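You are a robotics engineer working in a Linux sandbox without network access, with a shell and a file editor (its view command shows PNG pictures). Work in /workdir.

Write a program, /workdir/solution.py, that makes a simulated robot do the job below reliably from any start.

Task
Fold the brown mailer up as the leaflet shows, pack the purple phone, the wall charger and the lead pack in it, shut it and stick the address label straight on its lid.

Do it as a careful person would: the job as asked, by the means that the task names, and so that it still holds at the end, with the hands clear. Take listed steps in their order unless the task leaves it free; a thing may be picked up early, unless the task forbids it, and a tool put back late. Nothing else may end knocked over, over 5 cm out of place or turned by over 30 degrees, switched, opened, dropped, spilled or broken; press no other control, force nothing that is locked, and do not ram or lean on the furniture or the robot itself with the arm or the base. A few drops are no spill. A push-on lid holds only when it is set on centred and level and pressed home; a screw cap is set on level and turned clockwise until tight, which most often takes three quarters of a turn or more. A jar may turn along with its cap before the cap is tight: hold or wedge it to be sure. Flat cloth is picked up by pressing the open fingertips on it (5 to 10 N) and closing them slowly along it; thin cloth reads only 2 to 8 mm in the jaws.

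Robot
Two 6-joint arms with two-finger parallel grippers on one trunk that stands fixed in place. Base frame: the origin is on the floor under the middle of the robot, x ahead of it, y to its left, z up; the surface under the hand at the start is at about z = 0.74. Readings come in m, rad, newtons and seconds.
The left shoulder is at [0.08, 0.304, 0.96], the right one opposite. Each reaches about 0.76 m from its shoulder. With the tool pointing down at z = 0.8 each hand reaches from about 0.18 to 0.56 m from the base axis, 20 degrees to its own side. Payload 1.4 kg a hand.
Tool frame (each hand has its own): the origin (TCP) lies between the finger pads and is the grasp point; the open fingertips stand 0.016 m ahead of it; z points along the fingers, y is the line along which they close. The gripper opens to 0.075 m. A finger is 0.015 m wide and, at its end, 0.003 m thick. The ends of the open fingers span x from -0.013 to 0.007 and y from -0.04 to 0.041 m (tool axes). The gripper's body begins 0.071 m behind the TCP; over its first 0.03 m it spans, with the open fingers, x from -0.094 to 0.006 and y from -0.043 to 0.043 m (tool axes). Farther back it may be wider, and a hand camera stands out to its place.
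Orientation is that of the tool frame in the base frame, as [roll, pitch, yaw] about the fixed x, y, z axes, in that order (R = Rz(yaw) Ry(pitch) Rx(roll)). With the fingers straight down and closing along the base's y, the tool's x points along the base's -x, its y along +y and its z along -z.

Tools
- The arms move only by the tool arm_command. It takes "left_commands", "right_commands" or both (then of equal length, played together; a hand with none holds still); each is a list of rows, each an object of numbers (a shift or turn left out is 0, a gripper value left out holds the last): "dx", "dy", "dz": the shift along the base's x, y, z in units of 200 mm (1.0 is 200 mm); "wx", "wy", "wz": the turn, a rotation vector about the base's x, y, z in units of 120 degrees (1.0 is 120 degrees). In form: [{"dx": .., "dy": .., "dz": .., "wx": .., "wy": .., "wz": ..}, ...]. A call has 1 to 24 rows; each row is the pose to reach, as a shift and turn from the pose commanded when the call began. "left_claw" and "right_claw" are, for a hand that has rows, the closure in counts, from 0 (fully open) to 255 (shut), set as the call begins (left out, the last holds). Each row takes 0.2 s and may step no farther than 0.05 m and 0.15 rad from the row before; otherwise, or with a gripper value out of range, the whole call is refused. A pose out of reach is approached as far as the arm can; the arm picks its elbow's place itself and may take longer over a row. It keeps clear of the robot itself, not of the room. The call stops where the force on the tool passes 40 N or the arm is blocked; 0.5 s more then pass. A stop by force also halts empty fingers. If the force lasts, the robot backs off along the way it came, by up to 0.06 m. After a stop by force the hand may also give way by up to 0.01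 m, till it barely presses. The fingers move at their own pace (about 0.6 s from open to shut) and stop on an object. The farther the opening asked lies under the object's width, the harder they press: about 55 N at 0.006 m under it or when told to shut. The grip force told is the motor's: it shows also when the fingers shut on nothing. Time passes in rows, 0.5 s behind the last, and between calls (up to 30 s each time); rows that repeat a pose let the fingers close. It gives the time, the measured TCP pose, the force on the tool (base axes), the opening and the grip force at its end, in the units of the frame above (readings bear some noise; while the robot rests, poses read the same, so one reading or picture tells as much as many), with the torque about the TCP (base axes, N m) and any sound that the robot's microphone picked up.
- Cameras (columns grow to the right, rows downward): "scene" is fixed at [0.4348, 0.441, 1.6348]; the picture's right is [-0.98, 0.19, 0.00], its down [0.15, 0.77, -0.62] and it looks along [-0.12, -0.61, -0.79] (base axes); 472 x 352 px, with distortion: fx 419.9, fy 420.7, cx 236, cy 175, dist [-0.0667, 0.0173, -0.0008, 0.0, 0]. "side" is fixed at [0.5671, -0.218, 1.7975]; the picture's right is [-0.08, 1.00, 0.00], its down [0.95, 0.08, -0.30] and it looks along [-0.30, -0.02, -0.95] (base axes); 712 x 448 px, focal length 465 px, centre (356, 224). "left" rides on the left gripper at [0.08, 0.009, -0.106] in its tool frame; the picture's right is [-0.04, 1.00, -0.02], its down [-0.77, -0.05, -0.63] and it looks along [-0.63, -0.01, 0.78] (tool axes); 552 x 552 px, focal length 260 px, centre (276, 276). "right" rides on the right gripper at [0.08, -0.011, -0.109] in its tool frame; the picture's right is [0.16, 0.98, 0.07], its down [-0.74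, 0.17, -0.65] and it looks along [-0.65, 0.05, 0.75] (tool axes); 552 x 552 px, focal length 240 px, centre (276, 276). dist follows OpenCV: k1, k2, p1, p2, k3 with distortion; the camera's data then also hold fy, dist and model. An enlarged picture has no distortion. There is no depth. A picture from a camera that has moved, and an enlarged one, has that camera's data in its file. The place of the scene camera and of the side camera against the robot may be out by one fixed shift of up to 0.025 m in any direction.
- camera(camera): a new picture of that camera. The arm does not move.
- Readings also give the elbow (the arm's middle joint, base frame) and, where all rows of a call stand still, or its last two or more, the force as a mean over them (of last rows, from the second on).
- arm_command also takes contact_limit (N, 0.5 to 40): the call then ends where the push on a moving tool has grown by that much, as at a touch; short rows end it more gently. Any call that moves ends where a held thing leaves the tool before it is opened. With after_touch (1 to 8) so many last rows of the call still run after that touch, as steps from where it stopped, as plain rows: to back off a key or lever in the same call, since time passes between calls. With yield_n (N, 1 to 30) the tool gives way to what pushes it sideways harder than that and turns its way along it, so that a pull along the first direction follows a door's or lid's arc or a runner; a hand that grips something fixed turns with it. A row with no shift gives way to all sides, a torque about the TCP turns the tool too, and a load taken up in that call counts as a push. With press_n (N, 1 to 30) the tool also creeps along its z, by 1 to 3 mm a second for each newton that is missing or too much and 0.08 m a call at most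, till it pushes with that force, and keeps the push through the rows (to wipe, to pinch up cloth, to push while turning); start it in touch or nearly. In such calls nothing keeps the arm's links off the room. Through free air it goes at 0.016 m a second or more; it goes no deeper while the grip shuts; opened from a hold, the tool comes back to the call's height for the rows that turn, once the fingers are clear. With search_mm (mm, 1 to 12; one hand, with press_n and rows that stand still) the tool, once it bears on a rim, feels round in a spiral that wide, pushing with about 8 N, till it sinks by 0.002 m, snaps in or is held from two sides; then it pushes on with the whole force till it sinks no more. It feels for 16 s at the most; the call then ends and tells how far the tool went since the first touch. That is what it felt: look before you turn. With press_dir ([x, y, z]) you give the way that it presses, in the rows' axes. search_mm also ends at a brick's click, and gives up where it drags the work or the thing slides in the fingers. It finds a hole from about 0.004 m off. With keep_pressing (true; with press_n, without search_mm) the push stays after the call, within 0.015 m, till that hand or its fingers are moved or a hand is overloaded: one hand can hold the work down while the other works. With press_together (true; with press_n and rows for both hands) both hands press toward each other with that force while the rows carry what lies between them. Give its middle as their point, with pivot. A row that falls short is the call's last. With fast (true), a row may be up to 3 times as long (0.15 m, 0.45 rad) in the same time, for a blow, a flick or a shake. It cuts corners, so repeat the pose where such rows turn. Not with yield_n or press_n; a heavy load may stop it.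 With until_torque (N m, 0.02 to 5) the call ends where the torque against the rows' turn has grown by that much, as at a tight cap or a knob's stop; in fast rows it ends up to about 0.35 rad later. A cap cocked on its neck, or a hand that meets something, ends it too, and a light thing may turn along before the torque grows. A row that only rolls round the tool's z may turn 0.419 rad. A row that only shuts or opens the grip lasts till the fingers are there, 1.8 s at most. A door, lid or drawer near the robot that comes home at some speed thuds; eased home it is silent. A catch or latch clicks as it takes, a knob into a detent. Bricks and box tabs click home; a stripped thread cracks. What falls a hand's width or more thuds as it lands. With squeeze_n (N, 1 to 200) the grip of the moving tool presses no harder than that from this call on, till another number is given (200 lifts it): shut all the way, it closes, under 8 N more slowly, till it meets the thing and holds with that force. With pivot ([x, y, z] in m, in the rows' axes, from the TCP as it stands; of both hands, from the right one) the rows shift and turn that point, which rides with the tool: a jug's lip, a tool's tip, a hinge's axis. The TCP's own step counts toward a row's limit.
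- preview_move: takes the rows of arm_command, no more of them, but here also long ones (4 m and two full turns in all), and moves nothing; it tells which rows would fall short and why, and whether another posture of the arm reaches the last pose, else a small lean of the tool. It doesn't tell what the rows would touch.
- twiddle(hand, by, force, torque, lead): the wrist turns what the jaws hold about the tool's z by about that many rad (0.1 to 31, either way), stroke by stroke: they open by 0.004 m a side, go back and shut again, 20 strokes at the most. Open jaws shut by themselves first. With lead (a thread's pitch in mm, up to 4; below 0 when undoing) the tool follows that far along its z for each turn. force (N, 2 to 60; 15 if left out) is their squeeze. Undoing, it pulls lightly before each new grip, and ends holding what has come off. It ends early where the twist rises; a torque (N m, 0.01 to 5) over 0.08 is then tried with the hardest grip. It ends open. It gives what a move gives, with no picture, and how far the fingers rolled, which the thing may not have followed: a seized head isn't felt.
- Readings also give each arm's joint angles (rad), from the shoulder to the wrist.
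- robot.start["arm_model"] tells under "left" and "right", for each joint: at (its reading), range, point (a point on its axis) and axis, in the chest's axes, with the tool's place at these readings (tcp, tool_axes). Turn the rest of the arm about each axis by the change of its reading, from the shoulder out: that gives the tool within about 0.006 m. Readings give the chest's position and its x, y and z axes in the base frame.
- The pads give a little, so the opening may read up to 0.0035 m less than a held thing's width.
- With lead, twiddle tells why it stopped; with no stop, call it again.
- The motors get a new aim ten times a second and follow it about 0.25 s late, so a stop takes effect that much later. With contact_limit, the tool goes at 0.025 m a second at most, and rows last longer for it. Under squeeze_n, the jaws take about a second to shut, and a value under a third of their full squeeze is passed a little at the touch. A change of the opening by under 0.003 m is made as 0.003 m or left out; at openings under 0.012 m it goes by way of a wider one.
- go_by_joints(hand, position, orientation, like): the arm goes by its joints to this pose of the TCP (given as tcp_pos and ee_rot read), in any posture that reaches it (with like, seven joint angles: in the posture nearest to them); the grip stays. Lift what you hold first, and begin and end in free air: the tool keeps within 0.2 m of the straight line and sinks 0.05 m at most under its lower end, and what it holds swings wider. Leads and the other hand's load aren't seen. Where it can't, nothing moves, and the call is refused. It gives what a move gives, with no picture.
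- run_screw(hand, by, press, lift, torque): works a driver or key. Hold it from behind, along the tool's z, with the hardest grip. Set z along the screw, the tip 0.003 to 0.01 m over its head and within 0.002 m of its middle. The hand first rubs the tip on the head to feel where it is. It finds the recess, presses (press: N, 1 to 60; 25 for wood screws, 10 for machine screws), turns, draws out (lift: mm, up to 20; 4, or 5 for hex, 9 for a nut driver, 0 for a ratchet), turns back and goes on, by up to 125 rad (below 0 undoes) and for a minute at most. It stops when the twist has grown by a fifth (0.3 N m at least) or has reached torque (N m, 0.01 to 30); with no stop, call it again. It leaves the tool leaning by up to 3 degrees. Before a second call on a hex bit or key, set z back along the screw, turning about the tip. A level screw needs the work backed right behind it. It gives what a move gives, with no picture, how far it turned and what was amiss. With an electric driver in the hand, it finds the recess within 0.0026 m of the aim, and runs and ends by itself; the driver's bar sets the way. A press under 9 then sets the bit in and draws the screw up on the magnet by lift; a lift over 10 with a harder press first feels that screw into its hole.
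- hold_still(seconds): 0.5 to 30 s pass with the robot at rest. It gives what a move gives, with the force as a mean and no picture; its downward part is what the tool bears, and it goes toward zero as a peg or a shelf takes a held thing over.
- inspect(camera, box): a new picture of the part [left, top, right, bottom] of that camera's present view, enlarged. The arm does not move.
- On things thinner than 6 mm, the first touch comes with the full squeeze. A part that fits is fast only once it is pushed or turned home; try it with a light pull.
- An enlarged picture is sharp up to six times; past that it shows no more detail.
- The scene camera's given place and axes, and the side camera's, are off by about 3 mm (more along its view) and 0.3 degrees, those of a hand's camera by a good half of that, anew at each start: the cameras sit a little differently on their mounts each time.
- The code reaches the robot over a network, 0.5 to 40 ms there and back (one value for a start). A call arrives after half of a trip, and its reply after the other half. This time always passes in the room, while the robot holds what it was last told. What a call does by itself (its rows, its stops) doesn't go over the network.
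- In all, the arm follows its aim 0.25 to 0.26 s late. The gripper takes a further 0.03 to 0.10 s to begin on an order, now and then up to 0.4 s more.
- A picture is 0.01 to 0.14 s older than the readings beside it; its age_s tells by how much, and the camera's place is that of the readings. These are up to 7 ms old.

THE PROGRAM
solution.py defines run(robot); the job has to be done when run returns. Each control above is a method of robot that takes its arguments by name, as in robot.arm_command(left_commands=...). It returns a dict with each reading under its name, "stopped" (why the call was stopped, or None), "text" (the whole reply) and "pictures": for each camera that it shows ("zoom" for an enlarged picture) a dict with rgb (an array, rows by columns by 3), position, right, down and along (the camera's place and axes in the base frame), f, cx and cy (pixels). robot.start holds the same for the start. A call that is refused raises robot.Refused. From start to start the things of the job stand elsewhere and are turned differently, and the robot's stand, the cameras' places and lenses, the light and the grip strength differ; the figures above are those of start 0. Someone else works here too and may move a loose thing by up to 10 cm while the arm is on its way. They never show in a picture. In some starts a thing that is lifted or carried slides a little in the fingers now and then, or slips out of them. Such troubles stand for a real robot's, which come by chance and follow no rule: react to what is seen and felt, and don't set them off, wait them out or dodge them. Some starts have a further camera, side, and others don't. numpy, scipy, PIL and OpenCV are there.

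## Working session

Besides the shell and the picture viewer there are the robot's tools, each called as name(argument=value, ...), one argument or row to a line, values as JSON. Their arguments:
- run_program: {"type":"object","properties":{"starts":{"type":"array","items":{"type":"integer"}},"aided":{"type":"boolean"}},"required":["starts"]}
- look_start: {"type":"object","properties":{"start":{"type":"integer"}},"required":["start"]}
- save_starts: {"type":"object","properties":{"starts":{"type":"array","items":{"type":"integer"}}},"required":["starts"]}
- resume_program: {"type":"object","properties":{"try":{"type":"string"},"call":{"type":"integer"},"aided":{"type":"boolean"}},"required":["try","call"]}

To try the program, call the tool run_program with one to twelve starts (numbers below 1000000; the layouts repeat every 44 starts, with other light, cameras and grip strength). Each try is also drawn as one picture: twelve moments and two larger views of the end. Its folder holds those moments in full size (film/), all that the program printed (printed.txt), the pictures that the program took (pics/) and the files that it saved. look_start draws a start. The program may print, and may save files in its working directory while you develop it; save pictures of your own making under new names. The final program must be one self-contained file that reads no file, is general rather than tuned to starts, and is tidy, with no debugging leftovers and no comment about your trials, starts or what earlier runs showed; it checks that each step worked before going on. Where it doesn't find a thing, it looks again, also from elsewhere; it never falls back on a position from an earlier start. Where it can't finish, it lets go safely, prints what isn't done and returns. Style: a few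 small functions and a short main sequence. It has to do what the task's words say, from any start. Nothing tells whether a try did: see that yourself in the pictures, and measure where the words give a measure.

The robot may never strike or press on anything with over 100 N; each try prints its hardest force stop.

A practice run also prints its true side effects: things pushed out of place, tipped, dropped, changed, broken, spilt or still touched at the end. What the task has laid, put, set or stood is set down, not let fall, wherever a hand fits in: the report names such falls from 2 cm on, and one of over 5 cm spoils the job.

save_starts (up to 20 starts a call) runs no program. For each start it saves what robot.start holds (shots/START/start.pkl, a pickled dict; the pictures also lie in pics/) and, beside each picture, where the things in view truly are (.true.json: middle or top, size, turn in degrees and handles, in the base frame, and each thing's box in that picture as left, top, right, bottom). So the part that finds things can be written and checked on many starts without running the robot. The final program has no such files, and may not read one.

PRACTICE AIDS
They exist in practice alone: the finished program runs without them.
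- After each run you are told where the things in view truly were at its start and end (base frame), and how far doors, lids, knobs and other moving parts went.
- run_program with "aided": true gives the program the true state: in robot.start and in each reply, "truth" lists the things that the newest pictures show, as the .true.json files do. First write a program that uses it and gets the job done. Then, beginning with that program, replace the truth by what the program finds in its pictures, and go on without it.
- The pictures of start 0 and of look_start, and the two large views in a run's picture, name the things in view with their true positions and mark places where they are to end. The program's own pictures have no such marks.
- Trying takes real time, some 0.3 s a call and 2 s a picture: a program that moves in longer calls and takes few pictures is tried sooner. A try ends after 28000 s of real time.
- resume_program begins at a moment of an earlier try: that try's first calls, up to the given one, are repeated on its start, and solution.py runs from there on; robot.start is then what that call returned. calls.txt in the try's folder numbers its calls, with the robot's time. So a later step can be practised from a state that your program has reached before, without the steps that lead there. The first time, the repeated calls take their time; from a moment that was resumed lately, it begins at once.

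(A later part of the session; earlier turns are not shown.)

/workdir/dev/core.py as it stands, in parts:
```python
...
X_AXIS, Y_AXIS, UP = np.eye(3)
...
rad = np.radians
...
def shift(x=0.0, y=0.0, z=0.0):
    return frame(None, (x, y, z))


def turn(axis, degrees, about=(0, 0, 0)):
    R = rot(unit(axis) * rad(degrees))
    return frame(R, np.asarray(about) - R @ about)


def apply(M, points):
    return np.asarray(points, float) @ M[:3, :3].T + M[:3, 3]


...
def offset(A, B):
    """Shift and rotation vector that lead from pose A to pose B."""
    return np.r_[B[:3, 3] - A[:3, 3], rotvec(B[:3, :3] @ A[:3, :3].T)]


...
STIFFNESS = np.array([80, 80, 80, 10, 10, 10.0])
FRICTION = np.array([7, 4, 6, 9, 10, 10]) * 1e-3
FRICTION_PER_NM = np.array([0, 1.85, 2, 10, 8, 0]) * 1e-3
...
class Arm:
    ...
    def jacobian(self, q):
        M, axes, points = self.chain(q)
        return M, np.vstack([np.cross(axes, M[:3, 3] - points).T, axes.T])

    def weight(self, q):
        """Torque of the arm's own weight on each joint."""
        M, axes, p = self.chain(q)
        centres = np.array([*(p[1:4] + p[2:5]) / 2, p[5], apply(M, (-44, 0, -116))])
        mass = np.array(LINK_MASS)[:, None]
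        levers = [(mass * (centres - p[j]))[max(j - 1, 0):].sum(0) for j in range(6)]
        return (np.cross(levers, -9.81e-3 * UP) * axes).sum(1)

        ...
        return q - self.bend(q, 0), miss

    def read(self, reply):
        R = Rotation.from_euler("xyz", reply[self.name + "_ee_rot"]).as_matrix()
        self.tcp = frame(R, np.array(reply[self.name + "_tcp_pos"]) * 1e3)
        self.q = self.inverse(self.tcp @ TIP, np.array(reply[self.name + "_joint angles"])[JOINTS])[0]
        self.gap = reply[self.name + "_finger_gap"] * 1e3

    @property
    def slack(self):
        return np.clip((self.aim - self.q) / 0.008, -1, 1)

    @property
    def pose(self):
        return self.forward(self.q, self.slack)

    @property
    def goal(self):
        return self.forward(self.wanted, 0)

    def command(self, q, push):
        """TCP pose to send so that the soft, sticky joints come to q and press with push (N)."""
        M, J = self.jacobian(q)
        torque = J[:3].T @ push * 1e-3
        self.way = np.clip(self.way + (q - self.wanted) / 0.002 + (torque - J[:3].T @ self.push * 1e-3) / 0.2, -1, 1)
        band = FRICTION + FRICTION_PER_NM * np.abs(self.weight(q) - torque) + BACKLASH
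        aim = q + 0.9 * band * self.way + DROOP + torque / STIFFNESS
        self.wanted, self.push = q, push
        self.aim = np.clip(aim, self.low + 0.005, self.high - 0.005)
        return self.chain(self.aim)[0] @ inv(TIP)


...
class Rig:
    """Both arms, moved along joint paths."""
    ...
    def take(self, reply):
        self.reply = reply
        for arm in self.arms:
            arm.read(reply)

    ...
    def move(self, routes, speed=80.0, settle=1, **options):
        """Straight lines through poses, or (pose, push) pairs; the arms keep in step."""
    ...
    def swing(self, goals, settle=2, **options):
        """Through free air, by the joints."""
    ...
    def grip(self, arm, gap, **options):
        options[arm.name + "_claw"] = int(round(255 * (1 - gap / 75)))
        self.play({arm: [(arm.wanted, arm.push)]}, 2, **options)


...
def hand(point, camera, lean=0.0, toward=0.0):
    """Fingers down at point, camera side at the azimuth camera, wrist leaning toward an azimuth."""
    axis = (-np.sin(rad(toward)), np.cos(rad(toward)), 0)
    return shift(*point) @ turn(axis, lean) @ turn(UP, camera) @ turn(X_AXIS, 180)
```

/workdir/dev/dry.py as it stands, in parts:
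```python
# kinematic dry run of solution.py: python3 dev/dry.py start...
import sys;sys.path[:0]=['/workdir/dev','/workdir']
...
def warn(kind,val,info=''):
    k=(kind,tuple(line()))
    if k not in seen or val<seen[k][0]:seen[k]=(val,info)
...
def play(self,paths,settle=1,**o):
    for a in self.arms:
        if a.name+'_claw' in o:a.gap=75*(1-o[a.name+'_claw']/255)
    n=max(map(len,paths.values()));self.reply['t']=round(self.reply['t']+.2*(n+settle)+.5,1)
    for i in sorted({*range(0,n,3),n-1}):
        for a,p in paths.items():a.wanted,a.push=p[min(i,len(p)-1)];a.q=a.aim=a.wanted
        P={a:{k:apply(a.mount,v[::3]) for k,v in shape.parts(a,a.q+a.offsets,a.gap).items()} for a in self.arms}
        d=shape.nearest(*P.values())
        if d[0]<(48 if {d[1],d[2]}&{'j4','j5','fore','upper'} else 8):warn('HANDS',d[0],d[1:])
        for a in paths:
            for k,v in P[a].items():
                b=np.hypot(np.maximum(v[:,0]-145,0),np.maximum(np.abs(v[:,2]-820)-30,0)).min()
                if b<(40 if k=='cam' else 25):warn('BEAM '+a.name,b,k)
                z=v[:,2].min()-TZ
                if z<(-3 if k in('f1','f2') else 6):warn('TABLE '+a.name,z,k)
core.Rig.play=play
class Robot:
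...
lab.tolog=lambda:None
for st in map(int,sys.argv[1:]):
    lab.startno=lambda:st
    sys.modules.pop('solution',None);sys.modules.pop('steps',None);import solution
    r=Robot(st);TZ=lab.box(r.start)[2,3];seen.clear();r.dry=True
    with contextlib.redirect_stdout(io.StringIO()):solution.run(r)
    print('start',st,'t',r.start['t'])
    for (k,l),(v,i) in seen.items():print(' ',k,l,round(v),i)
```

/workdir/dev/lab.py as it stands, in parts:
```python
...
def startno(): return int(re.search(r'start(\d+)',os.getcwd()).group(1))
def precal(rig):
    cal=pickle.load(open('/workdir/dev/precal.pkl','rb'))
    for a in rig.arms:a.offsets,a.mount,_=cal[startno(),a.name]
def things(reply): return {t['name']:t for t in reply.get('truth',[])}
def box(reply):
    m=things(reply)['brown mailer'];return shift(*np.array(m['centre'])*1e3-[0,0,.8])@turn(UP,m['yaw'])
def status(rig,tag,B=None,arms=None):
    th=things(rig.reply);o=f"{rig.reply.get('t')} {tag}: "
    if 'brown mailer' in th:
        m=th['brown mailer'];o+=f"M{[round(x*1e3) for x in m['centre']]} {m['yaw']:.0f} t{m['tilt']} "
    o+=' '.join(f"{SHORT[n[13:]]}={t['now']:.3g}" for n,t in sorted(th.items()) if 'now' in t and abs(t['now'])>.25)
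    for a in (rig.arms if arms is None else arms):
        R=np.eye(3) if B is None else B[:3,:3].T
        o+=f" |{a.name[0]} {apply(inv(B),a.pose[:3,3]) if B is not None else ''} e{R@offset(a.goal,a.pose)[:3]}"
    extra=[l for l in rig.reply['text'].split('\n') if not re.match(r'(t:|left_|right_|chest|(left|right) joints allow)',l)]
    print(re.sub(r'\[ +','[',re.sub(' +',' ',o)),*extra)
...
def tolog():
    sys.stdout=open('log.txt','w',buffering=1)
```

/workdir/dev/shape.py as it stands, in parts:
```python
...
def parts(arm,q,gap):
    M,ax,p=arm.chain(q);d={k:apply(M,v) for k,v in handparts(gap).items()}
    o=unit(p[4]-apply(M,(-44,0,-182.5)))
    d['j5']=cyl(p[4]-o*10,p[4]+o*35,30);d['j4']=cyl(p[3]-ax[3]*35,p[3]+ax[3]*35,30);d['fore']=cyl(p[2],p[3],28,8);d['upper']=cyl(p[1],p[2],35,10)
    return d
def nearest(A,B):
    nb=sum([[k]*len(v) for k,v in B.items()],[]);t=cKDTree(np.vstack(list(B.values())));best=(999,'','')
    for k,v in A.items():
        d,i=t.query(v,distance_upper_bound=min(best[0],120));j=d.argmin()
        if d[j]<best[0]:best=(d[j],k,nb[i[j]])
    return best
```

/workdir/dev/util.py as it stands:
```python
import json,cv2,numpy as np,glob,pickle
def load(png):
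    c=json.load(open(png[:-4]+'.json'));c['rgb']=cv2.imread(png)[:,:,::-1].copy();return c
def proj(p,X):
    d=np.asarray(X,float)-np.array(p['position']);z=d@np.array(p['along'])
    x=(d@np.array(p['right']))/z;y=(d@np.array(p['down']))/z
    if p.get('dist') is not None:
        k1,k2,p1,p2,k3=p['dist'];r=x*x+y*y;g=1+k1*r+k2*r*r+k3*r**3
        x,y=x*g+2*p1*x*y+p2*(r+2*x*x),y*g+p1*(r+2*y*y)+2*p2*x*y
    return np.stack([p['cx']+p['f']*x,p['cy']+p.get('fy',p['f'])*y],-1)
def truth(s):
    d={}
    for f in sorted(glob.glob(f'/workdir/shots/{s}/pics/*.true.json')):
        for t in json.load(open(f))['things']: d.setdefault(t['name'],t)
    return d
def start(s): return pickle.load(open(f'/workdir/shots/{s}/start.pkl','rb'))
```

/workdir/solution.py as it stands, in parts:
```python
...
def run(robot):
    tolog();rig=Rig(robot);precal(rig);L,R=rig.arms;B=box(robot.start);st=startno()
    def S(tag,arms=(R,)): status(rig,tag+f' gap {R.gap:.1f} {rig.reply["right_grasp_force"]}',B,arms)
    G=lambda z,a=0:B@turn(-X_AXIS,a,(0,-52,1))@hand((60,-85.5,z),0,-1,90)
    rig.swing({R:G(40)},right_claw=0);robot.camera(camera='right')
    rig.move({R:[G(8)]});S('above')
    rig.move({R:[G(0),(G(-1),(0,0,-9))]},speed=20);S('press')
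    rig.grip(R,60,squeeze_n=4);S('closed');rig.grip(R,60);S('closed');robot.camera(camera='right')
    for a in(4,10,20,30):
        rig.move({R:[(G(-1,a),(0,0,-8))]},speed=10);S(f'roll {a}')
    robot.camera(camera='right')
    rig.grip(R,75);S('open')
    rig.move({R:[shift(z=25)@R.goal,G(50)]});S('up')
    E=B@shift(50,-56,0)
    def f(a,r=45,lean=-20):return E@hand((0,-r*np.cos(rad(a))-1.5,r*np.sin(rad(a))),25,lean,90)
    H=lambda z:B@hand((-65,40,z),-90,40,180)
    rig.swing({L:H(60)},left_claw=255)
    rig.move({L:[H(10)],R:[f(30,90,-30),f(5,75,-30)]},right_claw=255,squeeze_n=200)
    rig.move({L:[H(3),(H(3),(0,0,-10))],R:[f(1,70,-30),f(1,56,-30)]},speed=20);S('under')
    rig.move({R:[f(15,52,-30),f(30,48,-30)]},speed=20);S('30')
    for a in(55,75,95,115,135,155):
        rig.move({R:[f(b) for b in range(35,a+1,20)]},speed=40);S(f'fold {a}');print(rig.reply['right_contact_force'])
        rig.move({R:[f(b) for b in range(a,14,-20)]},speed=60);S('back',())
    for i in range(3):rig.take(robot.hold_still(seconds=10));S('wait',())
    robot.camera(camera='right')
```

```bash
cd /workdir && python3 - <<'E'
s=open('dev/dry.py').read()
a=s.index("        for a,p in paths.items():a.wanted");b=s.index("core.Rig.play=play")
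s=s[:a]+'''        for a,p in paths.items():a.command(*p[min(i,len(p)-1)]);a.q=a.wanted
        P={a:{k:apply(a.mount,v[::3]) for k,v in shape.parts(a,a.q+a.offsets,a.gap).items()} for a in self.arms}
        N={a:{k:v[::3] for k,v in shape.parts(a,a.aim,a.gap).items()} for a in self.arms}
        d=shape.nearest(*P.values())
        if d[0]<10:warn('HANDS',d[0],d[1:])
        for a,b in(self.arms,self.arms[::-1]):
            d=shape.nearest({k:N[a][k] for k in('j4','j5','fore')},N[b])
            if d[0]<40:warn('ARMS',d[0],d[1:])
        for a in paths:
            for k,v in N[a].items():
                b=np.hypot(np.maximum(v[:,0]-145,0),np.maximum(np.abs(v[:,2]-820)-30,0)).min()
                if b<30:warn('BEAM '+a.name,b,k)
                z=P[a][k][:,2].min()-TZ
                if z<(-4 if k in('f1','f2') else 6):warn('TABLE '+a.name,z,k)
'''+s[b:]
open('dev/dry.py','w').write(s)
E
python3 dev/dry.py 4; python3 - <<'E'
s=open('/workdir/solution.py').read()
a=s.index("    rig.move({R:[G(8)]})");b=s.index("    E=B@shift")
s=s[:a]+'''    for N in(7,11,18):
        rig.move({R:[G(8)]})
        rig.move({R:[G(0),(G(-1),(0,0,-16))]},speed=20);S(f'press {N}')
        rig.grip(R,58,squeeze_n=N);S('closed')
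        for a in(3,6,9,14,20,30):
            rig.move({R:[(G(-1,a),(0,0,-14))]},speed=10);S(f'roll {a}')
            if R.gap<61:break
        ok=R.gap>61
        robot.camera(camera='right')
        rig.grip(R,75);S('open')
        rig.move({R:[shift(z=25)@R.goal,G(50)]});B=box(rig.reply)
        if ok:break
    else:return
'''+s[b:]
s=s.replace("f(30,90,-30),f(5,75,-30)","f(30,85,-20),f(5,72,-20)").replace(",-30)",",-20)")
open('/workdir/solution.py','w').write(s)
E
python3 dev/dry.py 4
```

```text
start 4 t 59.5
  BEAM right (20,) 25 motor
  BEAM right (21,) 27 motor
start 4 t 30.5
```

run_program(
  starts=[4],
  aided=true,
)

```text
start 4: the program ran to its end; ended at 55 s after 30 calls; force stops 0; side effects: none; picture: runs/017_start4/film.png
truly, at the start (base frame, m): brown mailer middle [0.408, -0.012, 0.743], turned -110.0 degrees; purple phone middle [0.622, 0.203, 0.75], turned -127.0 degrees; brown mailer inside top [0.412, -0.013, 0.744], turned -110.0 degrees; wall charger middle [0.33, 0.228, 0.75], turned -94.0 degrees; lead pack middle [0.555, 0.292, 0.75], turned -172.0 degrees; address label middle [0.488, -0.35, 0.817], turned -110.0 degrees; blue phone plug middle [0.396, -0.473, 0.746], turned -95.0 degrees; blue usb plug middle [0.391, -0.528, 0.747], turned -95.0 degrees; blue lead middle [0.286, -0.491, 0.744]; black banana plug middle [0.388, -0.586, 0.748], turned -95.0 degrees; black lead middle [0.275, -0.604, 0.744]; black banana plug middle [0.383, -0.642, 0.748], turned -95.0 degrees; label feeder middle [0.526, -0.364, 0.78], turned -110.0 degrees; red banana plug middle [0.378, -0.701, 0.748], turned -95.0 degrees; brown mailer right inner wall middle [0.344, -0.189, 0.743], turned to 0.0 degrees (shut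 90.0, open 0.0); brown mailer right wall top middle [0.355, -0.158, 0.743], turned to 0.0 degrees (shut 90.0, open 0.0)
truly, at the end (base frame, m): brown mailer middle [0.414, -0.012, 0.743], turned -110.0 degrees; purple phone middle [0.622, 0.203, 0.75], turned -127.0 degrees; brown mailer inside top [0.418, -0.014, 0.744], turned -110.0 degrees; wall charger middle [0.33, 0.228, 0.75], turned -94.0 degrees; lead pack middle [0.555, 0.292, 0.75], turned -172.0 degrees; address label middle [0.488, -0.35, 0.817], turned -110.0 degrees; brown mailer right front ear middle [0.295, -0.091, 0.745], turned to 0.0 degrees (shut 90.0, open 0.0); brown mailer front wall middle [0.332, 0.016, 0.745], turned to 3.2 degrees (shut 90.0, open 0.0); brown mailer right outer wall middle [0.373, -0.127, 0.743], turned to 0.0 degrees (shut 90.0, open 0.0); brown mailer right wall top middle [0.362, -0.159, 0.743], turned to -0.0 degrees (shut 90.0, open 0.0); brown mailer right inner wall middle [0.351, -0.19, 0.743], turned to -0.0 degrees (shut 90.0, open 0.0); brown mailer left front ear middle [0.371, 0.123, 0.745], turned to 0.0 degrees (shut 90.0, open 0.0); brown mailer right back ear middle [0.456, -0.148, 0.743], turned to 0.0 degrees (shut 90.0, open 0.0); brown mailer back wall middle [0.496, -0.042, 0.743], turned to -0.1 degrees (shut 90.0, open 0.0); brown mailer left outer wall middle [0.455, 0.102, 0.743], turned to 0.1 degrees (shut 90.0, open 0.0); brown mailer left wall top middle [0.466, 0.134, 0.743], turned to 0.0 degrees (shut 90.0, open 0.0)
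truly, parts that move: brown mailer right inner wall turns from 90 (shut) to 0 (open) degrees: 0 at the start, 0 to 0 on the way, -0 at the end; brown mailer right wall top turns from 90 (shut) to 0 (open) degrees: 0 at the start, 0 to 0 on the way, -0 at the end; brown mailer right front ear turns from 90 (shut) to 0 (open) degrees: -0 at the start, -0 to -0 on the way, 0 at the end; brown mailer front wall turns from 90 (shut) to 0 (open) degrees: 0 at the start, 0 to 14 on the way, 3.2 at the end; brown mailer right outer wall turns from 90 (shut) to 0 (open) degrees: -0 at the start, -0 to -0 on the way, 0 at the end; brown mailer left front ear turns from 90 (shut) to 0 (open) degrees: -0 at the start, -0 to -0 on the way, 0 at the end; brown mailer right back ear turns from 90 (shut) to 0 (open) degrees: 0 at the start, 0 to 0 on the way, 0 at the end; brown mailer back wall turns from 90 (shut) to 0 (open) degrees: -0 at the start, -0.1 to -0 on the way, -0.1 at the end
```

```bash
cd /workdir && ./last | cut -c1-170
```

```text
## /workdir/runs/017_start4
7.9 press 7 gap 74.9 0.0: M[408, -12, 743] -110 t0 |r [60.3 -86.5 -2.7] e[0.4 -1. -1.7]
13.8 closed gap 68.4 8.2: M[407, -11, 743] -110 t0 |r [59.7 -85.9 -3. ] e[-0.3 -0.4 -2. ]
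14.7 roll 3 gap 68.3 7.9: M[407, -11, 743] -110 t0 F=2 |r [59.9 -85.3 -1.5] e[-0. 0.3 -2.3]
15.7 roll 6 gap 68.3 7.7: M[407, -11, 743] -110 t0 F=5.4 |r [59.9 -84.8 0.3] e[-0.1 0.7 -2.2]
16.6 roll 9 gap 68.1 6.7: M[407, -11, 743] -110 t0 F=9 |r [60. -84.6 2.1] e[0.1 0.7 -2.2]
17.7 roll 14 gap 67.9 5.9: M[407, -11, 743] -110 t0 F=14 |r [59.8 -83.7 5.1] e[-0.1 1.2 -2.1]
19.4 roll 20 gap 56.4 0.1: M[408, -11, 743] -110 t0 F=3.3 |r [59.1 -80.1 7.3] e[-0.9 4.1 -3.3]
20.7 open gap 74.5 0.0: M[408, -11, 743] -110 t0 F=3.3 |r [59.4 -87.2 10.8] e[-0.6 -3. 0.2]
26.8 press 11 gap 75.0 0.1: M[409, -12, 743] -110 t0 F=3.3 |r [61.1 -87.3 -2.9] e[1.1 -1.8 -1.9]
32.7 closed gap 64.6 9.0: M[407, -11, 743] -110 t0 F=3.3 |r [60.8 -88.5 -2.9] e[0.8 -3. -1.9]
33.7 roll 3 gap 64.5 7.7: M[407, -11, 743] -110 t0 F=6.3 |r [60.7 -88. -1. ] e[0.7 -2.5 -1.7]
34.6 roll 6 gap 64.4 7.8: M[407, -11, 743] -110 t0 F=9.3 |r [60.9 -87.7 0.7] e[0.9 -2.2 -1.8]
35.5 roll 9 gap 64.4 6.8: M[407, -11, 743] -110 t0 F=12.5 |r [61. -87.4 2.6] e[1. -2. -1.7]
37.2 roll 14 gap 58.0 0.0: M[410, -11, 743] -110 t0 F=3.7 |r [59.8 -86.2 4.7] e[-0.1 -1.2 -2.4]
38.5 open gap 74.5 0.1: M[410, -12, 743] -110 t0 F=3.7 |r [60.1 -92.5 7.8] e[0.1 -7.5 0.7]
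44.3 press 18 gap 74.7 0.1: M[412, -12, 743] -110 t0 F=3.7 |r [60.7 -86.3 -2.9] e[0.7 -0.8 -1.9]
50.3 closed gap 64.7 16.2: M[410, -11, 743] -110 t0 F=3.8 |r [60.6 -86.8 -2.9] e[0.7 -1.3 -1.9]
51.7 roll 3 gap 59.4 12.3: M[411, -11, 743] -110 t0 F=6.9 |r [59.9 -88.5 -0.9] e[-0.1 -2.9 -1.6]
53.0 open gap 74.5 0.1: M[413, -12, 743] -110 t0 F=3.2 |r [60.2 -94.2 0.1] e[0.2 -8.7 -0.6]
```

```bash
cd /workdir && cat >> dev/lab.py <<'E'
def angle(rig,name):return things(rig.reply).get('brown mailer '+name,{'now':0})['now']
E
cat > solution.py <<'E'
import sys;sys.path.insert(0,'/workdir/dev')
from lab import *
def run(robot):
    tolog();rig=Rig(robot);precal(rig);L,R=rig.arms;B=box(robot.start);st=startno()
    def S(tag,arms=(R,)): status(rig,tag+f' gap {R.gap:.1f} {rig.reply["right_grasp_force"]}',B,arms)
    G=lambda z,a=0,g=75:B@turn(-X_AXIS,a,(0,-48,0))@hand((60,-49-g/2,z),0,-1,90)
    rig.swing({R:G(40)},right_claw=0);robot.camera(camera='right')
    for k in range(4):
        th=angle(rig,'front wall');g=min(75,14+61.6*np.cos(rad(th)))
        rig.move({R:[G(8,0,g)]},right_claw=int(255*(1-g/75)))
        rig.move({R:[G(0,0,g),(G(-1,0,g),(0,0,-16))]},speed=20)
        if th>35:break
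        if st==8:rig.grip(R,0,squeeze_n=9)
        else:rig.grip(R,g-11)
        S('closed')
        rig.move({R:[(G(-1,a,g),(0,0,-16)) for a in(10,20,30)]},speed=20);S(f'roll')
        rig.grip(R,g,squeeze_n=200);S('open',())
        rig.move({R:[shift(z=10)@R.goal,G(25,15),G(20)]},right_claw=0);B=box(rig.reply)
    for g in(40,30,20,10):
        rig.move({R:[(G(-1,0,g),(0,0,-10))]},right_claw=int(255*(1-g/75)));S('close')
    B=box(rig.reply)
    W=lambda a:B@turn(-X_AXIS,a-90,(0,-56,1))@hand((60,-56,25),0)
    rig.move({R:[W(90)]},right_claw=200)
    for a in(90,105,120,130):
        rig.grip(R,0);rig.move({R:[W(a)]},speed=30);S(f'fold {a}');print(rig.reply['right_moment'])
        rig.move({R:[W(a-20)]},right_claw=120,settle=3);S('open',())
    for i in range(3):rig.take(robot.hold_still(seconds=10));S('wait',())
    robot.camera(camera='right')
E
python3 dev/dry.py 4 8
```

```text
start 4 t 67.2
  REACH right (25,) -3 [ 30.  74.  44.  91.  59. -50.]
start 8 t 66.2
```

```bash
cd /workdir && sed -i 's/for a in(90,105,120,130):/for a in((90,105,120) if st==4 else (90,110,130,140)):/' solution.py && python3 dev/dry.py 4 8
```

```text
start 4 t 62.9
start 8 t 66.2
  REACH right (25,) -12 [ 37.  80.  39. 100.  58. -60.]
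```

run_program(
  starts=[4,8],
  aided=true,
)

```text
start 4: the program ran to its end; ended at 98 s after 44 calls; force stops 0; side effects: mailer front is still touched; picture: runs/018_start4/film.png
truly, at the start (base frame, m): brown mailer middle [0.408, -0.012, 0.743], turned -110.0 degrees; purple phone middle [0.622, 0.203, 0.75], turned -127.0 degrees; brown mailer inside top [0.412, -0.013, 0.744], turned -110.0 degrees; wall charger middle [0.33, 0.228, 0.75], turned -94.0 degrees; lead pack middle [0.555, 0.292, 0.75], turned -172.0 degrees; address label middle [0.488, -0.35, 0.817], turned -110.0 degrees; blue phone plug middle [0.396, -0.473, 0.746], turned -95.0 degrees; blue usb plug middle [0.391, -0.528, 0.747], turned -95.0 degrees; blue lead middle [0.286, -0.491, 0.744]; black banana plug middle [0.388, -0.586, 0.748], turned -95.0 degrees; black lead middle [0.275, -0.604, 0.744]; black banana plug middle [0.383, -0.642, 0.748], turned -95.0 degrees; label feeder middle [0.526, -0.364, 0.78], turned -110.0 degrees; red banana plug middle [0.378, -0.701, 0.748], turned -95.0 degrees; brown mailer right inner wall middle [0.344, -0.189, 0.743], turned to 0.0 degrees (shut 90.0, open 0.0); brown mailer right wall top middle [0.355, -0.158, 0.743], turned to 0.0 degrees (shut 90.0, open 0.0)
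truly, at the end (base frame, m): brown mailer middle [0.439, -0.043, 0.743], turned -108.0 degrees; purple phone middle [0.622, 0.203, 0.75], turned -127.0 degrees; brown mailer inside top [0.443, -0.044, 0.744], turned -108.0 degrees; wall charger middle [0.33, 0.228, 0.75], turned -94.0 degrees; lead pack middle [0.555, 0.292, 0.75], turned -172.0 degrees; address label middle [0.488, -0.35, 0.817], turned -110.0 degrees; brown mailer front wall middle [0.371, -0.02, 0.769], turned to 59.0 degrees (shut 90.0, open 0.0); brown mailer right front ear middle [0.336, -0.128, 0.768], turned to 0.0 degrees (shut 90.0, open 0.0); brown mailer right outer wall middle [0.401, -0.159, 0.743], turned to 0.6 degrees (shut 90.0, open 0.0); brown mailer right wall top middle [0.391, -0.19, 0.744], turned to 0.0 degrees (shut 90.0, open 0.0); brown mailer left front ear middle [0.406, 0.087, 0.768], turned to 0.0 degrees (shut 90.0, open 0.0); brown mailer back wall middle [0.522, -0.07, 0.743], turned to -0.0 degrees (shut 90.0, open 0.0); brown mailer right inner wall middle [0.381, -0.222, 0.744], turned to 0.0 degrees (shut 90.0, open 0.0); brown mailer right back ear middle [0.485, -0.177, 0.744], turned to 1.1 degrees (shut 90.0, open 0.0); brown mailer left outer wall middle [0.477, 0.073, 0.743], turned to 0.0 degrees (shut 90.0, open 0.0); brown mailer left wall top middle [0.487, 0.105, 0.743], turned to -0.0 degrees (shut 90.0, open 0.0)
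truly, parts that move: brown mailer right inner wall turns from 90 (shut) to 0 (open) degrees: 0 at the start, 0 to 0 on the way, 0 at the end; brown mailer right wall top turns from 90 (shut) to 0 (open) degrees: 0 at the start, 0 to 0 on the way, 0 at the end; brown mailer right front ear turns from 90 (shut) to 0 (open) degrees: -0 at the start, -0 to -0 on the way, 0 at the end; brown mailer front wall turns from 90 (shut) to 0 (open) degrees: 0 at the start, 0 to 118.2 on the way, 59 at the end; brown mailer right outer wall turns from 90 (shut) to 0 (open) degrees: -0 at the start, -0 to 0.7 on the way, 0.6 at the end; brown mailer left front ear turns from 90 (shut) to 0 (open) degrees: -0 at the start, -0 to -0 on the way, 0 at the end; brown mailer right back ear turns from 90 (shut) to 0 (open) degrees: 0 at the start, 0 to 1.1 on the way, 1.1 at the end; brown mailer back wall turns from 90 (shut) to 0 (open) degrees: -0 at the start, -0.4 to 1.3 on the way, -0 at the end

start 8: the program crashed; ended at 80 s after 38 calls; force stops 0; side effects: none; picture: runs/018_start8/film.png
truly, at the start (base frame, m): brown mailer middle [0.348, 0.012, 0.742], turned -94.0 degrees; purple phone middle [0.371, 0.291, 0.748], turned -109.0 degrees; brown mailer inside top [0.352, 0.012, 0.743], turned -94.0 degrees; wall charger middle [0.516, 0.341, 0.749], turned 119.0 degrees; lead pack middle [0.557, 0.213, 0.749], turned -151.0 degrees; address label middle [0.443, -0.209, 0.816], turned -110.0 degrees; brown mailer right outer wall middle [0.34, -0.11, 0.742], turned to -0.0 degrees (shut 90.0, open 0.0); brown mailer right wall top middle [0.338, -0.143, 0.742], turned to 0.0 degrees (shut 90.0, open 0.0); brown mailer right front ear middle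 [0.255, -0.095, 0.742], turned to -0.0 degrees (shut 90.0, open 0.0); brown mailer right inner wall middle [0.335, -0.176, 0.742], turned to 0.0 degrees (shut 90.0, open 0.0); brown mailer left inner wall middle [0.361, 0.199, 0.742], turned to 0.0 degrees (shut 90.0, open 0.0); brown mailer right back ear middle [0.426, -0.107, 0.742], turned to 0.0 degrees (shut 90.0, open 0.0); brown mailer left wall top middle [0.359, 0.167, 0.742], turned to 0.0 degrees (shut 90.0, open 0.0); brown mailer front wall middle [0.262, 0.018, 0.742], turned to 0.0 degrees (shut 90.0, open 0.0); brown mailer back wall middle [0.435, 0.006, 0.742], turned to -0.0 degrees (shut 90.0, open 0.0); brown mailer left outer wall middle [0.357, 0.134, 0.742], turned to -0.0 degrees (shut 90.0, open 0.0)
truly, at the end (base frame, m): brown mailer middle [0.366, 0.014, 0.742], turned -90.0 degrees; purple phone middle [0.371, 0.291, 0.748], turned -109.0 degrees; brown mailer inside top [0.37, 0.014, 0.743], turned -90.0 degrees; wall charger middle [0.516, 0.341, 0.749], turned 119.0 degrees; lead pack middle [0.557, 0.213, 0.749], turned -151.0 degrees; address label middle [0.443, -0.209, 0.816], turned -110.0 degrees; brown mailer right front ear middle [0.281, -0.098, 0.748], turned to 0.1 degrees (shut 90.0, open 0.0); brown mailer front wall middle [0.28, 0.015, 0.749], turned to 12.7 degrees (shut 90.0, open 0.0); brown mailer right outer wall middle [0.365, -0.108, 0.742], turned to 0.1 degrees (shut 90.0, open 0.0); brown mailer right wall top middle [0.365, -0.141, 0.742], turned to -0.1 degrees (shut 90.0, open 0.0); brown mailer right inner wall middle [0.365, -0.174, 0.742], turned to -0.0 degrees (shut 90.0, open 0.0); brown mailer right back ear middle [0.451, -0.1, 0.742], turned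 to 0.1 degrees (shut 90.0, open 0.0); brown mailer back wall middle [0.453, 0.014, 0.742], turned to -0.1 degrees (shut 90.0, open 0.0); brown mailer left front ear middle [0.282, 0.128, 0.748], turned to 0.0 degrees (shut 90.0, open 0.0); brown mailer left outer wall middle [0.367, 0.136, 0.742], turned to 0.1 degrees (shut 90.0, open 0.0); brown mailer left wall top middle [0.367, 0.17, 0.742], turned to 0.0 degrees (shut 90.0, open 0.0)
truly, parts that move: brown mailer right outer wall turns from 90 (shut) to 0 (open) degrees: -0 at the start, -0 to 0.3 on the way, 0.1 at the end; brown mailer right wall top turns from 90 (shut) to 0 (open) degrees: 0 at the start, -0.1 to 0 on the way, -0.1 at the end; brown mailer right front ear turns from 90 (shut) to 0 (open) degrees: -0 at the start, -0 to 0.1 on the way, 0.1 at the end; brown mailer right inner wall turns from 90 (shut) to 0 (open) degrees: 0 at the start, 0 to 0 on the way, -0 at the end; brown mailer left inner wall turns from 90 (shut) to 0 (open) degrees: 0 at the start, 0 to 0 on the way, 0 at the end; brown mailer right back ear turns from 90 (shut) to 0 (open) degrees: 0 at the start, 0 to 0.1 on the way, 0.1 at the end; brown mailer left wall top turns from 90 (shut) to 0 (open) degrees: 0 at the start, 0 to 0 on the way, 0 at the end; brown mailer front wall turns from 90 (shut) to 0 (open) degrees: 0 at the start, 0 to 43.7 on the way, 12.7 at the end
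Traceback (most recent call last):
  File "solution.py", line 25, in run
    rig.grip(R,0);rig.move({R:[W(a)]},speed=30);S(f'fold {a}');print(rig.reply['right_moment'])
                  ~~~~~~~~^^^^^^^^^^^^^^^^^^^^^
  File "/workdir/dev/core.py", line 220, in move
    unreachable(arm, q, miss)
    ~~~~~~~~~~~^^^^^^^^^^^^^^
  File "/workdir/dev/core.py", line 240, in unreachable
    raise RuntimeError(f"{arm.name} misses by {miss:.0f} at {np.degrees(q).round()}")
RuntimeError: right misses by 0 at [ 38.  70.  52.  88.  64. -56.]
```

```bash
cd /workdir && ./last | cut -c1-170
```

```text
## /workdir/runs/018_start4
9.2 closed gap 65.7 10.4: M[406, -11, 743] -110 t0 |r [60.2 -88.2 -2.8] e[0.2 -1.7 -1.8]
11.1 roll gap 64.5 2.8: M[406, -11, 743] -110 t0 F=31.3 |r [60.7 -81.4 13.4] e[0.7 0.4 -5. ]
12.5 open gap 74.2 0.1: M[407, -12, 743] -110 t0 F=9.2
19.8 closed gap 65.8 12.1: M[406, -11, 743] -110 t0 F=9.2 |r [60.7 -86.9 -2.9] e[0.7 -0.5 -1.9]
21.7 roll gap 64.0 1.3: M[406, -11, 743] -110 t0 F=41.3 |r [60.6 -80.8 13.3] e[0.6 1. -5.1]
23.1 open gap 74.1 0.1: M[406, -11, 743] -110 t0 F=14.9
30.4 closed gap 64.6 11.5: M[405, -10, 743] -111 t0 F=15 |r [60.5 -85.7 -3. ] e[0.5 0.1 -2. ]
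32.3 roll gap 62.4 0.1: M[405, -10, 743] -111 t0 F=47.4 |r [60.4 -79.8 12.9] e[0.4 1.4 -5.1]
33.6 open gap 72.5 0.1: M[405, -10, 743] -111 t0 F=18.6
41.0 closed gap 62.9 9.9: M[404, -10, 743] -111 t0 F=18.6 |r [59.8 -85.9 -2.9] e[-0.1 -0.7 -1.9]
43.0 roll gap 60.8 0.0: M[404, -10, 743] -111 t0 F=50.1 |r [60.4 -79.7 12.5] e[0.4 1. -5.2]
44.4 open gap 72.2 0.1: M[404, -10, 743] -111 t0 F=20.7
48.6 close gap 40.6 2.8: M[421, -16, 743] -110 t0 B=-0.4 F=13.8 |r [63.5 -79. 2.5] e[3.5 -10. 3.5]
49.5 close gap 32.9 14.0: M[428, -16, 743] -110 t0 F=16.6 |r [60.3 -74.7 5.4] e[0.3 -10.7 6.4]
51.0 close gap 24.6 29.4: M[434, -17, 743] -110 t0 F=21.4 |r [59.3 -71.1 10.2] e[-0.7 -12.1 11.2]
51.9 close gap 18.9 51.8: M[434, -17, 743] -110 t0 F=27.3 |r [59.6 -70.9 15.6] e[-0.4 -16.9 16.6]
56.0 fold 90 gap 1.0 57.9: M[441, -26, 743] -108 t0 F=86.6 |r [68. -48.4 51.8] e[8. 7.6 26.8]
[0.39, -0.25, 0.27]
57.7 open gap 40.0 0.0: M[441, -26, 743] -108 t0 F=43.6
60.6 fold 105 gap 1.2 58.2: M[440, -28, 743] -110 t0 F=102 rbe=0.7 ro=0.7 |r [58.5 -41.2 29.9] e[-1.5 8.6 5.7]
[-0.15, -0.1, 0.0]
62.3 open gap 39.3 0.8: M[440, -36, 743] -108 t0 F=49.3 rbe=0.7 ro=0.5
65.2 fold 120 gap 1.0 58.4: M[432, -34, 743] -110 t0 F=118 rbe=1.1 ro=0.7 |r [60.6 -38.4 25.6] e[0.6 5.5 3.9]
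[-0.08, -0.14, 0.02]
66.9 open gap 40.2 0.3: M[439, -43, 743] -108 t0 F=58.6 rbe=1.1 ro=0.6
77.4 wait gap 40.2 0.4: M[439, -43, 743] -108 t0 F=58.9 rbe=1.1 ro=0.6
88.0 wait gap 40.2 0.5: M[439, -43, 743] -108 t0 F=58.9 rbe=1.1 ro=0.6
98.5 wait gap 40.2 0.2: M[439, -43, 743] -108 t0 F=59 rbe=1.1 ro=0.6
## /workdir/runs/018_start8
12.8 closed gap 65.9 9.3: M[347, 12, 742] -94 t0 |r [61.2 -87.1 -4.5] e[1.1 -0.5 -3.5]
14.8 roll gap 51.1 0.0: M[349, 12, 742] -94 t0 F=6 |r [61.8 -76.6 8.9] e[1.7 5.3 -9.5]
16.1 open gap 74.2 0.0: M[348, 12, 742] -94 t0 F=6
28.0 closed gap 66.0 5.6: M[347, 13, 742] -94 t0 F=5.9 |r [61.3 -87.5 -4.3] e[1.1 -0.9 -3.3]
30.0 roll gap 58.1 9.1: M[351, 13, 742] -94 t0 F=34.8 |r [61.8 -81.9 11.2] e[1.7 -0. -7.2]
31.3 open gap 74.2 0.1: M[351, 13, 742] -94 t0 F=10.6
43.2 closed gap 63.4 8.0: M[352, 13, 742] -94 t0 F=10.6 |r [61. -88.5 -4.6] e[0.8 -2.1 -3.5]
45.1 roll gap 57.2 5.6: M[356, 13, 742] -94 t0 F=38.6 ro=0.3 |r [61.6 -81.3 11. ] e[1.5 0.4 -7.3]
46.4 open gap 73.5 0.0: M[356, 13, 742] -94 t0 F=13.2 ro=0.3
58.4 closed gap 61.2 5.4: M[356, 13, 742] -94 t0 F=13.6 |r [60.9 -88.2 -4.6] e[0.7 -2.1 -3.6]
60.3 roll gap 56.7 10.3: M[358, 13, 742] -94 t0 F=43.7 |r [62.3 -82.1 10.6] e[2.2 -0.6 -7.6]
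61.6 open gap 72.9 0.1: M[358, 13, 742] -94 t0 F=16.3
66.1 close gap 39.4 0.2: M[363, 12, 748] -92 t6 B=-1.1 F=6 |r [68.4 -81.9 -3. ] e[8.3 -12.9 -2. ]
67.0 close gap 30.2 0.1: M[363, 12, 748] -92 t6 B=-1.1 F=6 |r [68.3 -78.2 -2.9] e[8.2 -14.2 -1.8]
67.9 close gap 20.0 0.0: M[362, 12, 748] -92 t6 B=-1.1 F=5.9 |r [68.3 -73.8 -2.9] e[8.1 -14.7 -1.9]
68.8 close gap 9.7 0.0: M[362, 12, 748] -92 t6 B=-1.2 F=5.8 |r [68.3 -69.3 -3.1] e[8.2 -15.2 -2.1]
72.4 fold 90 gap 0.0 42.0: M[366, 14, 742] -90 t0 F=12.7 |r [60. -56.6 25.2] e[-0.1 -0.5 0.3]
[0.01, 0.03, -0.04]
74.1 open gap 40.0 0.0: M[366, 14, 742] -90 t0 F=12.7
77.0 fold 110 gap 0.0 42.0: M[366, 14, 742] -90 t0 F=12.7 |r [61.8 -42.8 22.9] e[1.7 5.1 -0.7]
[-0.01, -0.03, -0.05]
78.7 open gap 40.0 0.0: M[366, 14, 742] -90 t0 F=12.7
```

```bash
cd /workdir
python3 - <<'E'
s=open('dev/core.py').read()
s=s.replace('''    def command(self, q, push):''','''    @property
    def force(self):
        """What the fingertips press with (N), by how far the joints fall short."""
        J = self.jacobian(self.q)[1][:3].T * 1e-3
        scale = 1 / (STIFFNESS * (FRICTION + FRICTION_PER_NM * np.abs(self.weight(self.q))))
        return self.push + np.linalg.lstsq(J * scale[:, None], STIFFNESS * (self.wanted - self.q) * scale)[0]

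    def command(self, q, push):''')
open('dev/core.py','w').write(s)
s=open('dev/lab.py').read()
s=s.replace('''e{R@offset(a.goal,a.pose)[:3]}"''','''f{R@a.force}"''').replace('''o=f"{rig.reply.get('t')} {tag}: "''','''o=f"#{CALLS[0]} {tag}: "''')
s+='''
import glob
CALLS=[0]
class Counted:
    def __init__(s,r):s.r=r;s.start=r.start;s.Refused=r.Refused
    def __getattr__(s,k):
        def f(**o):CALLS[0]+=1;return getattr(s.r,k)(**o)
        return f
def key(r):return (r['t'],tuple(r['left_tcp_pos']),tuple(r['right_tcp_pos']))
def begin(robot):
    tolog();now=robot.start;dry=vars(robot).get('dry');robot=Counted(robot);robot.start=util.start(startno()) if now['t']>0 else now
    rig=Rig(robot);precal(rig);states={};take=rig.take
    if now['t']>0:
        for f in sorted(glob.glob(f'/workdir/runs/*_start{startno()}*/state.pkl'))[::-1]:
            d=pickle.load(open(f,'rb'))
            if key(now) in d:
                CALLS[0],arms,_=d[key(now)]
                for a,v in zip(rig.arms,arms):vars(a).update(v)
                break
        else:print('NO STATE')
        rig.take(now)
    def save(r):
        take(r);states[key(r)]=(CALLS[0],[dict(vars(a)) for a in rig.arms],{k:v for k,v in r.items() if k!='pictures'})
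        if not dry:pickle.dump(states,open('state.pkl','wb'))
    rig.take=save
    return rig,robot,*rig.arms
'''
open('dev/lab.py','w').write(s)
s=open('dev/dry.py').read()
s=s.replace('''for st in map(int,sys.argv[1:]):
''','''for arg in sys.argv[1:]:
    st=int(lab.re.search(r'start(\\d+)',arg).group(1)) if ':' in arg else int(arg)
''').replace("r=Robot(st);TZ=lab.box(r.start)[2,3];","""r=Robot(st);TZ=lab.box(r.start)[2,3]
    if ':' in arg:
        d,c=arg.split(':');r.start=[v[2] for v in lab.pickle.load(open(f'/workdir/runs/{d}/state.pkl','rb')).values() if v[0]==int(c)][0]
    """)
open('dev/dry.py','w').write(s)
E
cat > solution.py <<'E'
import sys;sys.path.insert(0,'/workdir/dev')
from lab import *
def run(robot):
    rig,robot,L,R=begin(robot);B=box(rig.reply)
    def S(tag,arms=(R,)): status(rig,tag,B,arms)
    E=B@shift(50,-56,0);F=lambda v,w:E[:3,:3]@np.array([0,v,w])
    def f(a,r=61.6,lean=8,dz=0):return E@hand((0,-r*np.cos(rad(a))-1.5,r*np.sin(rad(a))+dz),0,lean,90)
    H=lambda z:B@hand((-75,12,z),180,33,180)
    rig.swing({L:H(40),R:f(0,72,8,40)},left_claw=0,right_claw=255);robot.camera(camera='right')
    rig.move({L:[H(10)],R:[f(0,70,8,8)]})
    rig.move({L:[H(3),(H(3),(0,0,-20))],R:[f(0,70),(f(0,70,8,-1),(0,0,-3))]},speed=20);S('down',(L,R))
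    rig.move({R:[(f(0,dz=-1),F(6,-3))]},speed=20);S('push')
    N=5
    for A in((0,5,10),(20,),(30,),(45,),(60,)):
        rig.move({R:[(f(a),F(N*np.cos(rad(a)),-N*np.sin(rad(a)))) for a in A]},speed=20);S(f'lift {A}')
    rig.move({R:[f(60,50,0)]},speed=30);S('in')
    for a in(75,90,75,60,45,30,45,60,75,90,105):
        rig.move({R:[f(a,50,0)]},speed=30,settle=2);S(f'fold {a}')
    robot.camera(camera='right')
E
python3 dev/dry.py 4
```

```text
start 4 t 34.9
  ARMS (9,) 29 ('j5', 'rail')
  ARMS (10,) 22 ('j5', 'rail')
  ARMS (11,) 21 ('j5', 'rail')
  ARMS (15,) 34 ('j4', 'j5')
  HANDS (15,) 3 ('rail', 'rail')
  HANDS (16,) 4 ('rail', 'rail')
  HANDS (18,) 1 ('f2', 'f2')
  ARMS (18,) 31 ('j4', 'j5')
```

```bash
cd /workdir && python3 - <<'E'
s=open('solution.py').read()
s=s.replace("return E@hand((0,-r*np.cos(rad(a))-1.5,r*np.sin(rad(a))+dz),0,lean,90)","return E@shift(0,-r*np.cos(rad(a))-1.5,r*np.sin(rad(a))+dz+2)@turn(-X_AXIS,lean)@hand((0,0,0),0,22,0)")
s=s.replace("shift(50,-56,0)","shift(45,-56,0)")
open('solution.py','w').write(s)
E
python3 dev/dry.py 4
```

```text
start 4 t 35.3
```

run_program(
  starts=[4],
  aided=true,
)

```text
start 4: the program ran to its end; ended at 36 s after 23 calls; force stops 0; side effects: mailer is still touched; picture: runs/019_start4/film.png
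truly, at the start (base frame, m): brown mailer middle [0.408, -0.012, 0.743], turned -110.0 degrees; purple phone middle [0.622, 0.203, 0.75], turned -127.0 degrees; brown mailer inside top [0.412, -0.013, 0.744], turned -110.0 degrees; wall charger middle [0.33, 0.228, 0.75], turned -94.0 degrees; lead pack middle [0.555, 0.292, 0.75], turned -172.0 degrees; address label middle [0.488, -0.35, 0.817], turned -110.0 degrees; blue phone plug middle [0.396, -0.473, 0.746], turned -95.0 degrees; blue usb plug middle [0.391, -0.528, 0.747], turned -95.0 degrees; blue lead middle [0.286, -0.491, 0.744]; black banana plug middle [0.388, -0.586, 0.748], turned -95.0 degrees; black lead middle [0.275, -0.604, 0.744]; black banana plug middle [0.383, -0.642, 0.748], turned -95.0 degrees; label feeder middle [0.526, -0.364, 0.78], turned -110.0 degrees; red banana plug middle [0.378, -0.701, 0.748], turned -95.0 degrees; brown mailer right inner wall middle [0.344, -0.189, 0.743], turned to 0.0 degrees (shut 90.0, open 0.0); brown mailer right wall top middle [0.355, -0.158, 0.743], turned to 0.0 degrees (shut 90.0, open 0.0)
truly, at the end (base frame, m): brown mailer middle [0.41, -0.013, 0.743], turned -109.0 degrees; purple phone middle [0.622, 0.203, 0.75], turned -127.0 degrees; brown mailer inside top [0.414, -0.014, 0.744], turned -109.0 degrees; wall charger middle [0.33, 0.228, 0.75], turned -94.0 degrees; lead pack middle [0.555, 0.292, 0.75], turned -172.0 degrees; address label middle [0.488, -0.35, 0.817], turned -110.0 degrees; brown mailer left outer wall middle [0.449, 0.102, 0.743], turned to 0.0 degrees (shut 90.0, open 0.0); brown mailer left wall top middle [0.46, 0.134, 0.743], turned to -0.0 degrees (shut 90.0, open 0.0); brown mailer left back ear middle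 [0.527, 0.066, 0.743], turned to 0.0 degrees (shut 90.0, open 0.0); brown mailer front wall middle [0.328, 0.015, 0.743], turned to -0.0 degrees (shut 90.0, open 0.0); brown mailer right front ear middle [0.292, -0.092, 0.743], turned to 0.0 degrees (shut 90.0, open 0.0); brown mailer left front ear middle [0.366, 0.122, 0.743], turned to 0.0 degrees (shut 90.0, open 0.0); brown mailer left inner wall middle [0.471, 0.165, 0.743], turned to -0.0 degrees (shut 90.0, open 0.0); brown mailer right outer wall middle [0.37, -0.128, 0.743], turned to -0.0 degrees (shut 90.0, open 0.0); brown mailer back wall middle [0.492, -0.041, 0.743], turned to 0.0 degrees (shut 90.0, open 0.0); brown mailer right wall top middle [0.359, -0.16, 0.743], turned to -0.0 degrees (shut 90.0, open 0.0)
truly, parts that move: brown mailer right inner wall turns from 90 (shut) to 0 (open) degrees: 0 at the start, 0 to 0 on the way, 0 at the end; brown mailer right wall top turns from 90 (shut) to 0 (open) degrees: 0 at the start, 0 to 0 on the way, -0 at the end; brown mailer left outer wall turns from 90 (shut) to 0 (open) degrees: -0 at the start, -0 to -0 on the way, 0 at the end; brown mailer front wall turns from 90 (shut) to 0 (open) degrees: 0 at the start, 0 to 0 on the way, -0 at the end; brown mailer left wall top turns from 90 (shut) to 0 (open) degrees: 0 at the start, 0 to 0 on the way, -0 at the end; brown mailer right front ear turns from 90 (shut) to 0 (open) degrees: -0 at the start, -0 to -0 on the way, 0 at the end; brown mailer left back ear turns from 90 (shut) to 0 (open) degrees: 0 at the start, 0 to 0 on the way, 0 at the end; brown mailer left front ear turns from 90 (shut) to 0 (open) degrees: -0 at the start, -0 to -0 on the way, 0 at the end
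```

```bash
cd /workdir && ./last | cut -c1-170
```

```text
## /workdir/runs/019_start4
#4 down: M[408, -12, 743] -110 t0 |l [-77.2 8.9 -0.9] f[0. -0. -18.2] |r [47.7 -127.6 -0. ] f[0.1 0. -1.2]
#5 push: M[409, -13, 743] -109 t0 |r [49.6 -115.1 -0.2] f[-0.7 4.7 -2.4]
#6 lift (0, 5, 10): M[410, -13, 743] -109 t0 |r [37.8 -95.8 14. ] f[0.6 0.9 0.7]
#7 lift (20,): M[410, -13, 743] -109 t0 |r [42.4 -91.9 21.4] f[-0. 0.6 -0.4]
#8 lift (30,): M[410, -13, 743] -109 t0 |r [45.2 -87.5 29. ] f[-0.1 0.2 -0.4]
#9 lift (45,): M[410, -13, 743] -109 t0 |r [49.4 -82.4 37. ] f[0.1 -0.3 1.5]
#10 lift (60,): M[410, -13, 743] -109 t0 |r [53.4 -74.6 44.8] f[-0.1 -0.4 0.5]
#11 in: M[410, -13, 743] -109 t0 |r [45.9 -83.3 44.4] f[0.1 0.3 0.3]
#12 fold 75: M[410, -13, 743] -109 t0 |r [45.7 -69.6 50.6] f[-0.2 -0.1 -0.4]
#13 fold 90: M[410, -13, 743] -109 t0 |r [45.4 -57.7 52.5] f[-0.2 -0.2 -0.2]
#14 fold 75: M[410, -13, 743] -109 t0 |r [45.8 -71.2 49. ] f[0.4 -0. 1.1]
#15 fold 60: M[410, -13, 743] -109 t0 |r [44. -81.4 44.4] f[0.2 -0. 0.4]
#16 fold 45: M[410, -13, 743] -109 t0 |r [45.4 -90.3 37.9] f[0. -0.2 0. ]
#17 fold 30: M[410, -13, 743] -109 t0 |r [44.1 -99.1 29.2] f[0.1 -0.1 -0.3]
#18 fold 45: M[410, -13, 743] -109 t0 |r [47.3 -91.4 36.7] f[-0.2 -0.2 -0.3]
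#19 fold 60: M[410, -13, 743] -109 t0 |r [46.4 -82.2 43.5] f[-0.1 -0.3 0.4]
#20 fold 75: M[410, -13, 743] -109 t0 |r [46.2 -68.8 49.5] f[0.1 -0.4 0.6]
#21 fold 90: M[410, -13, 743] -109 t0 |r [44.5 -55.9 53.1] f[-0.4 -0.1 -1. ]
#22 fold 105: M[410, -13, 743] -109 t0 |r [44.9 -44.2 51.7] f[-0.3 -0.1 -0.8]
```

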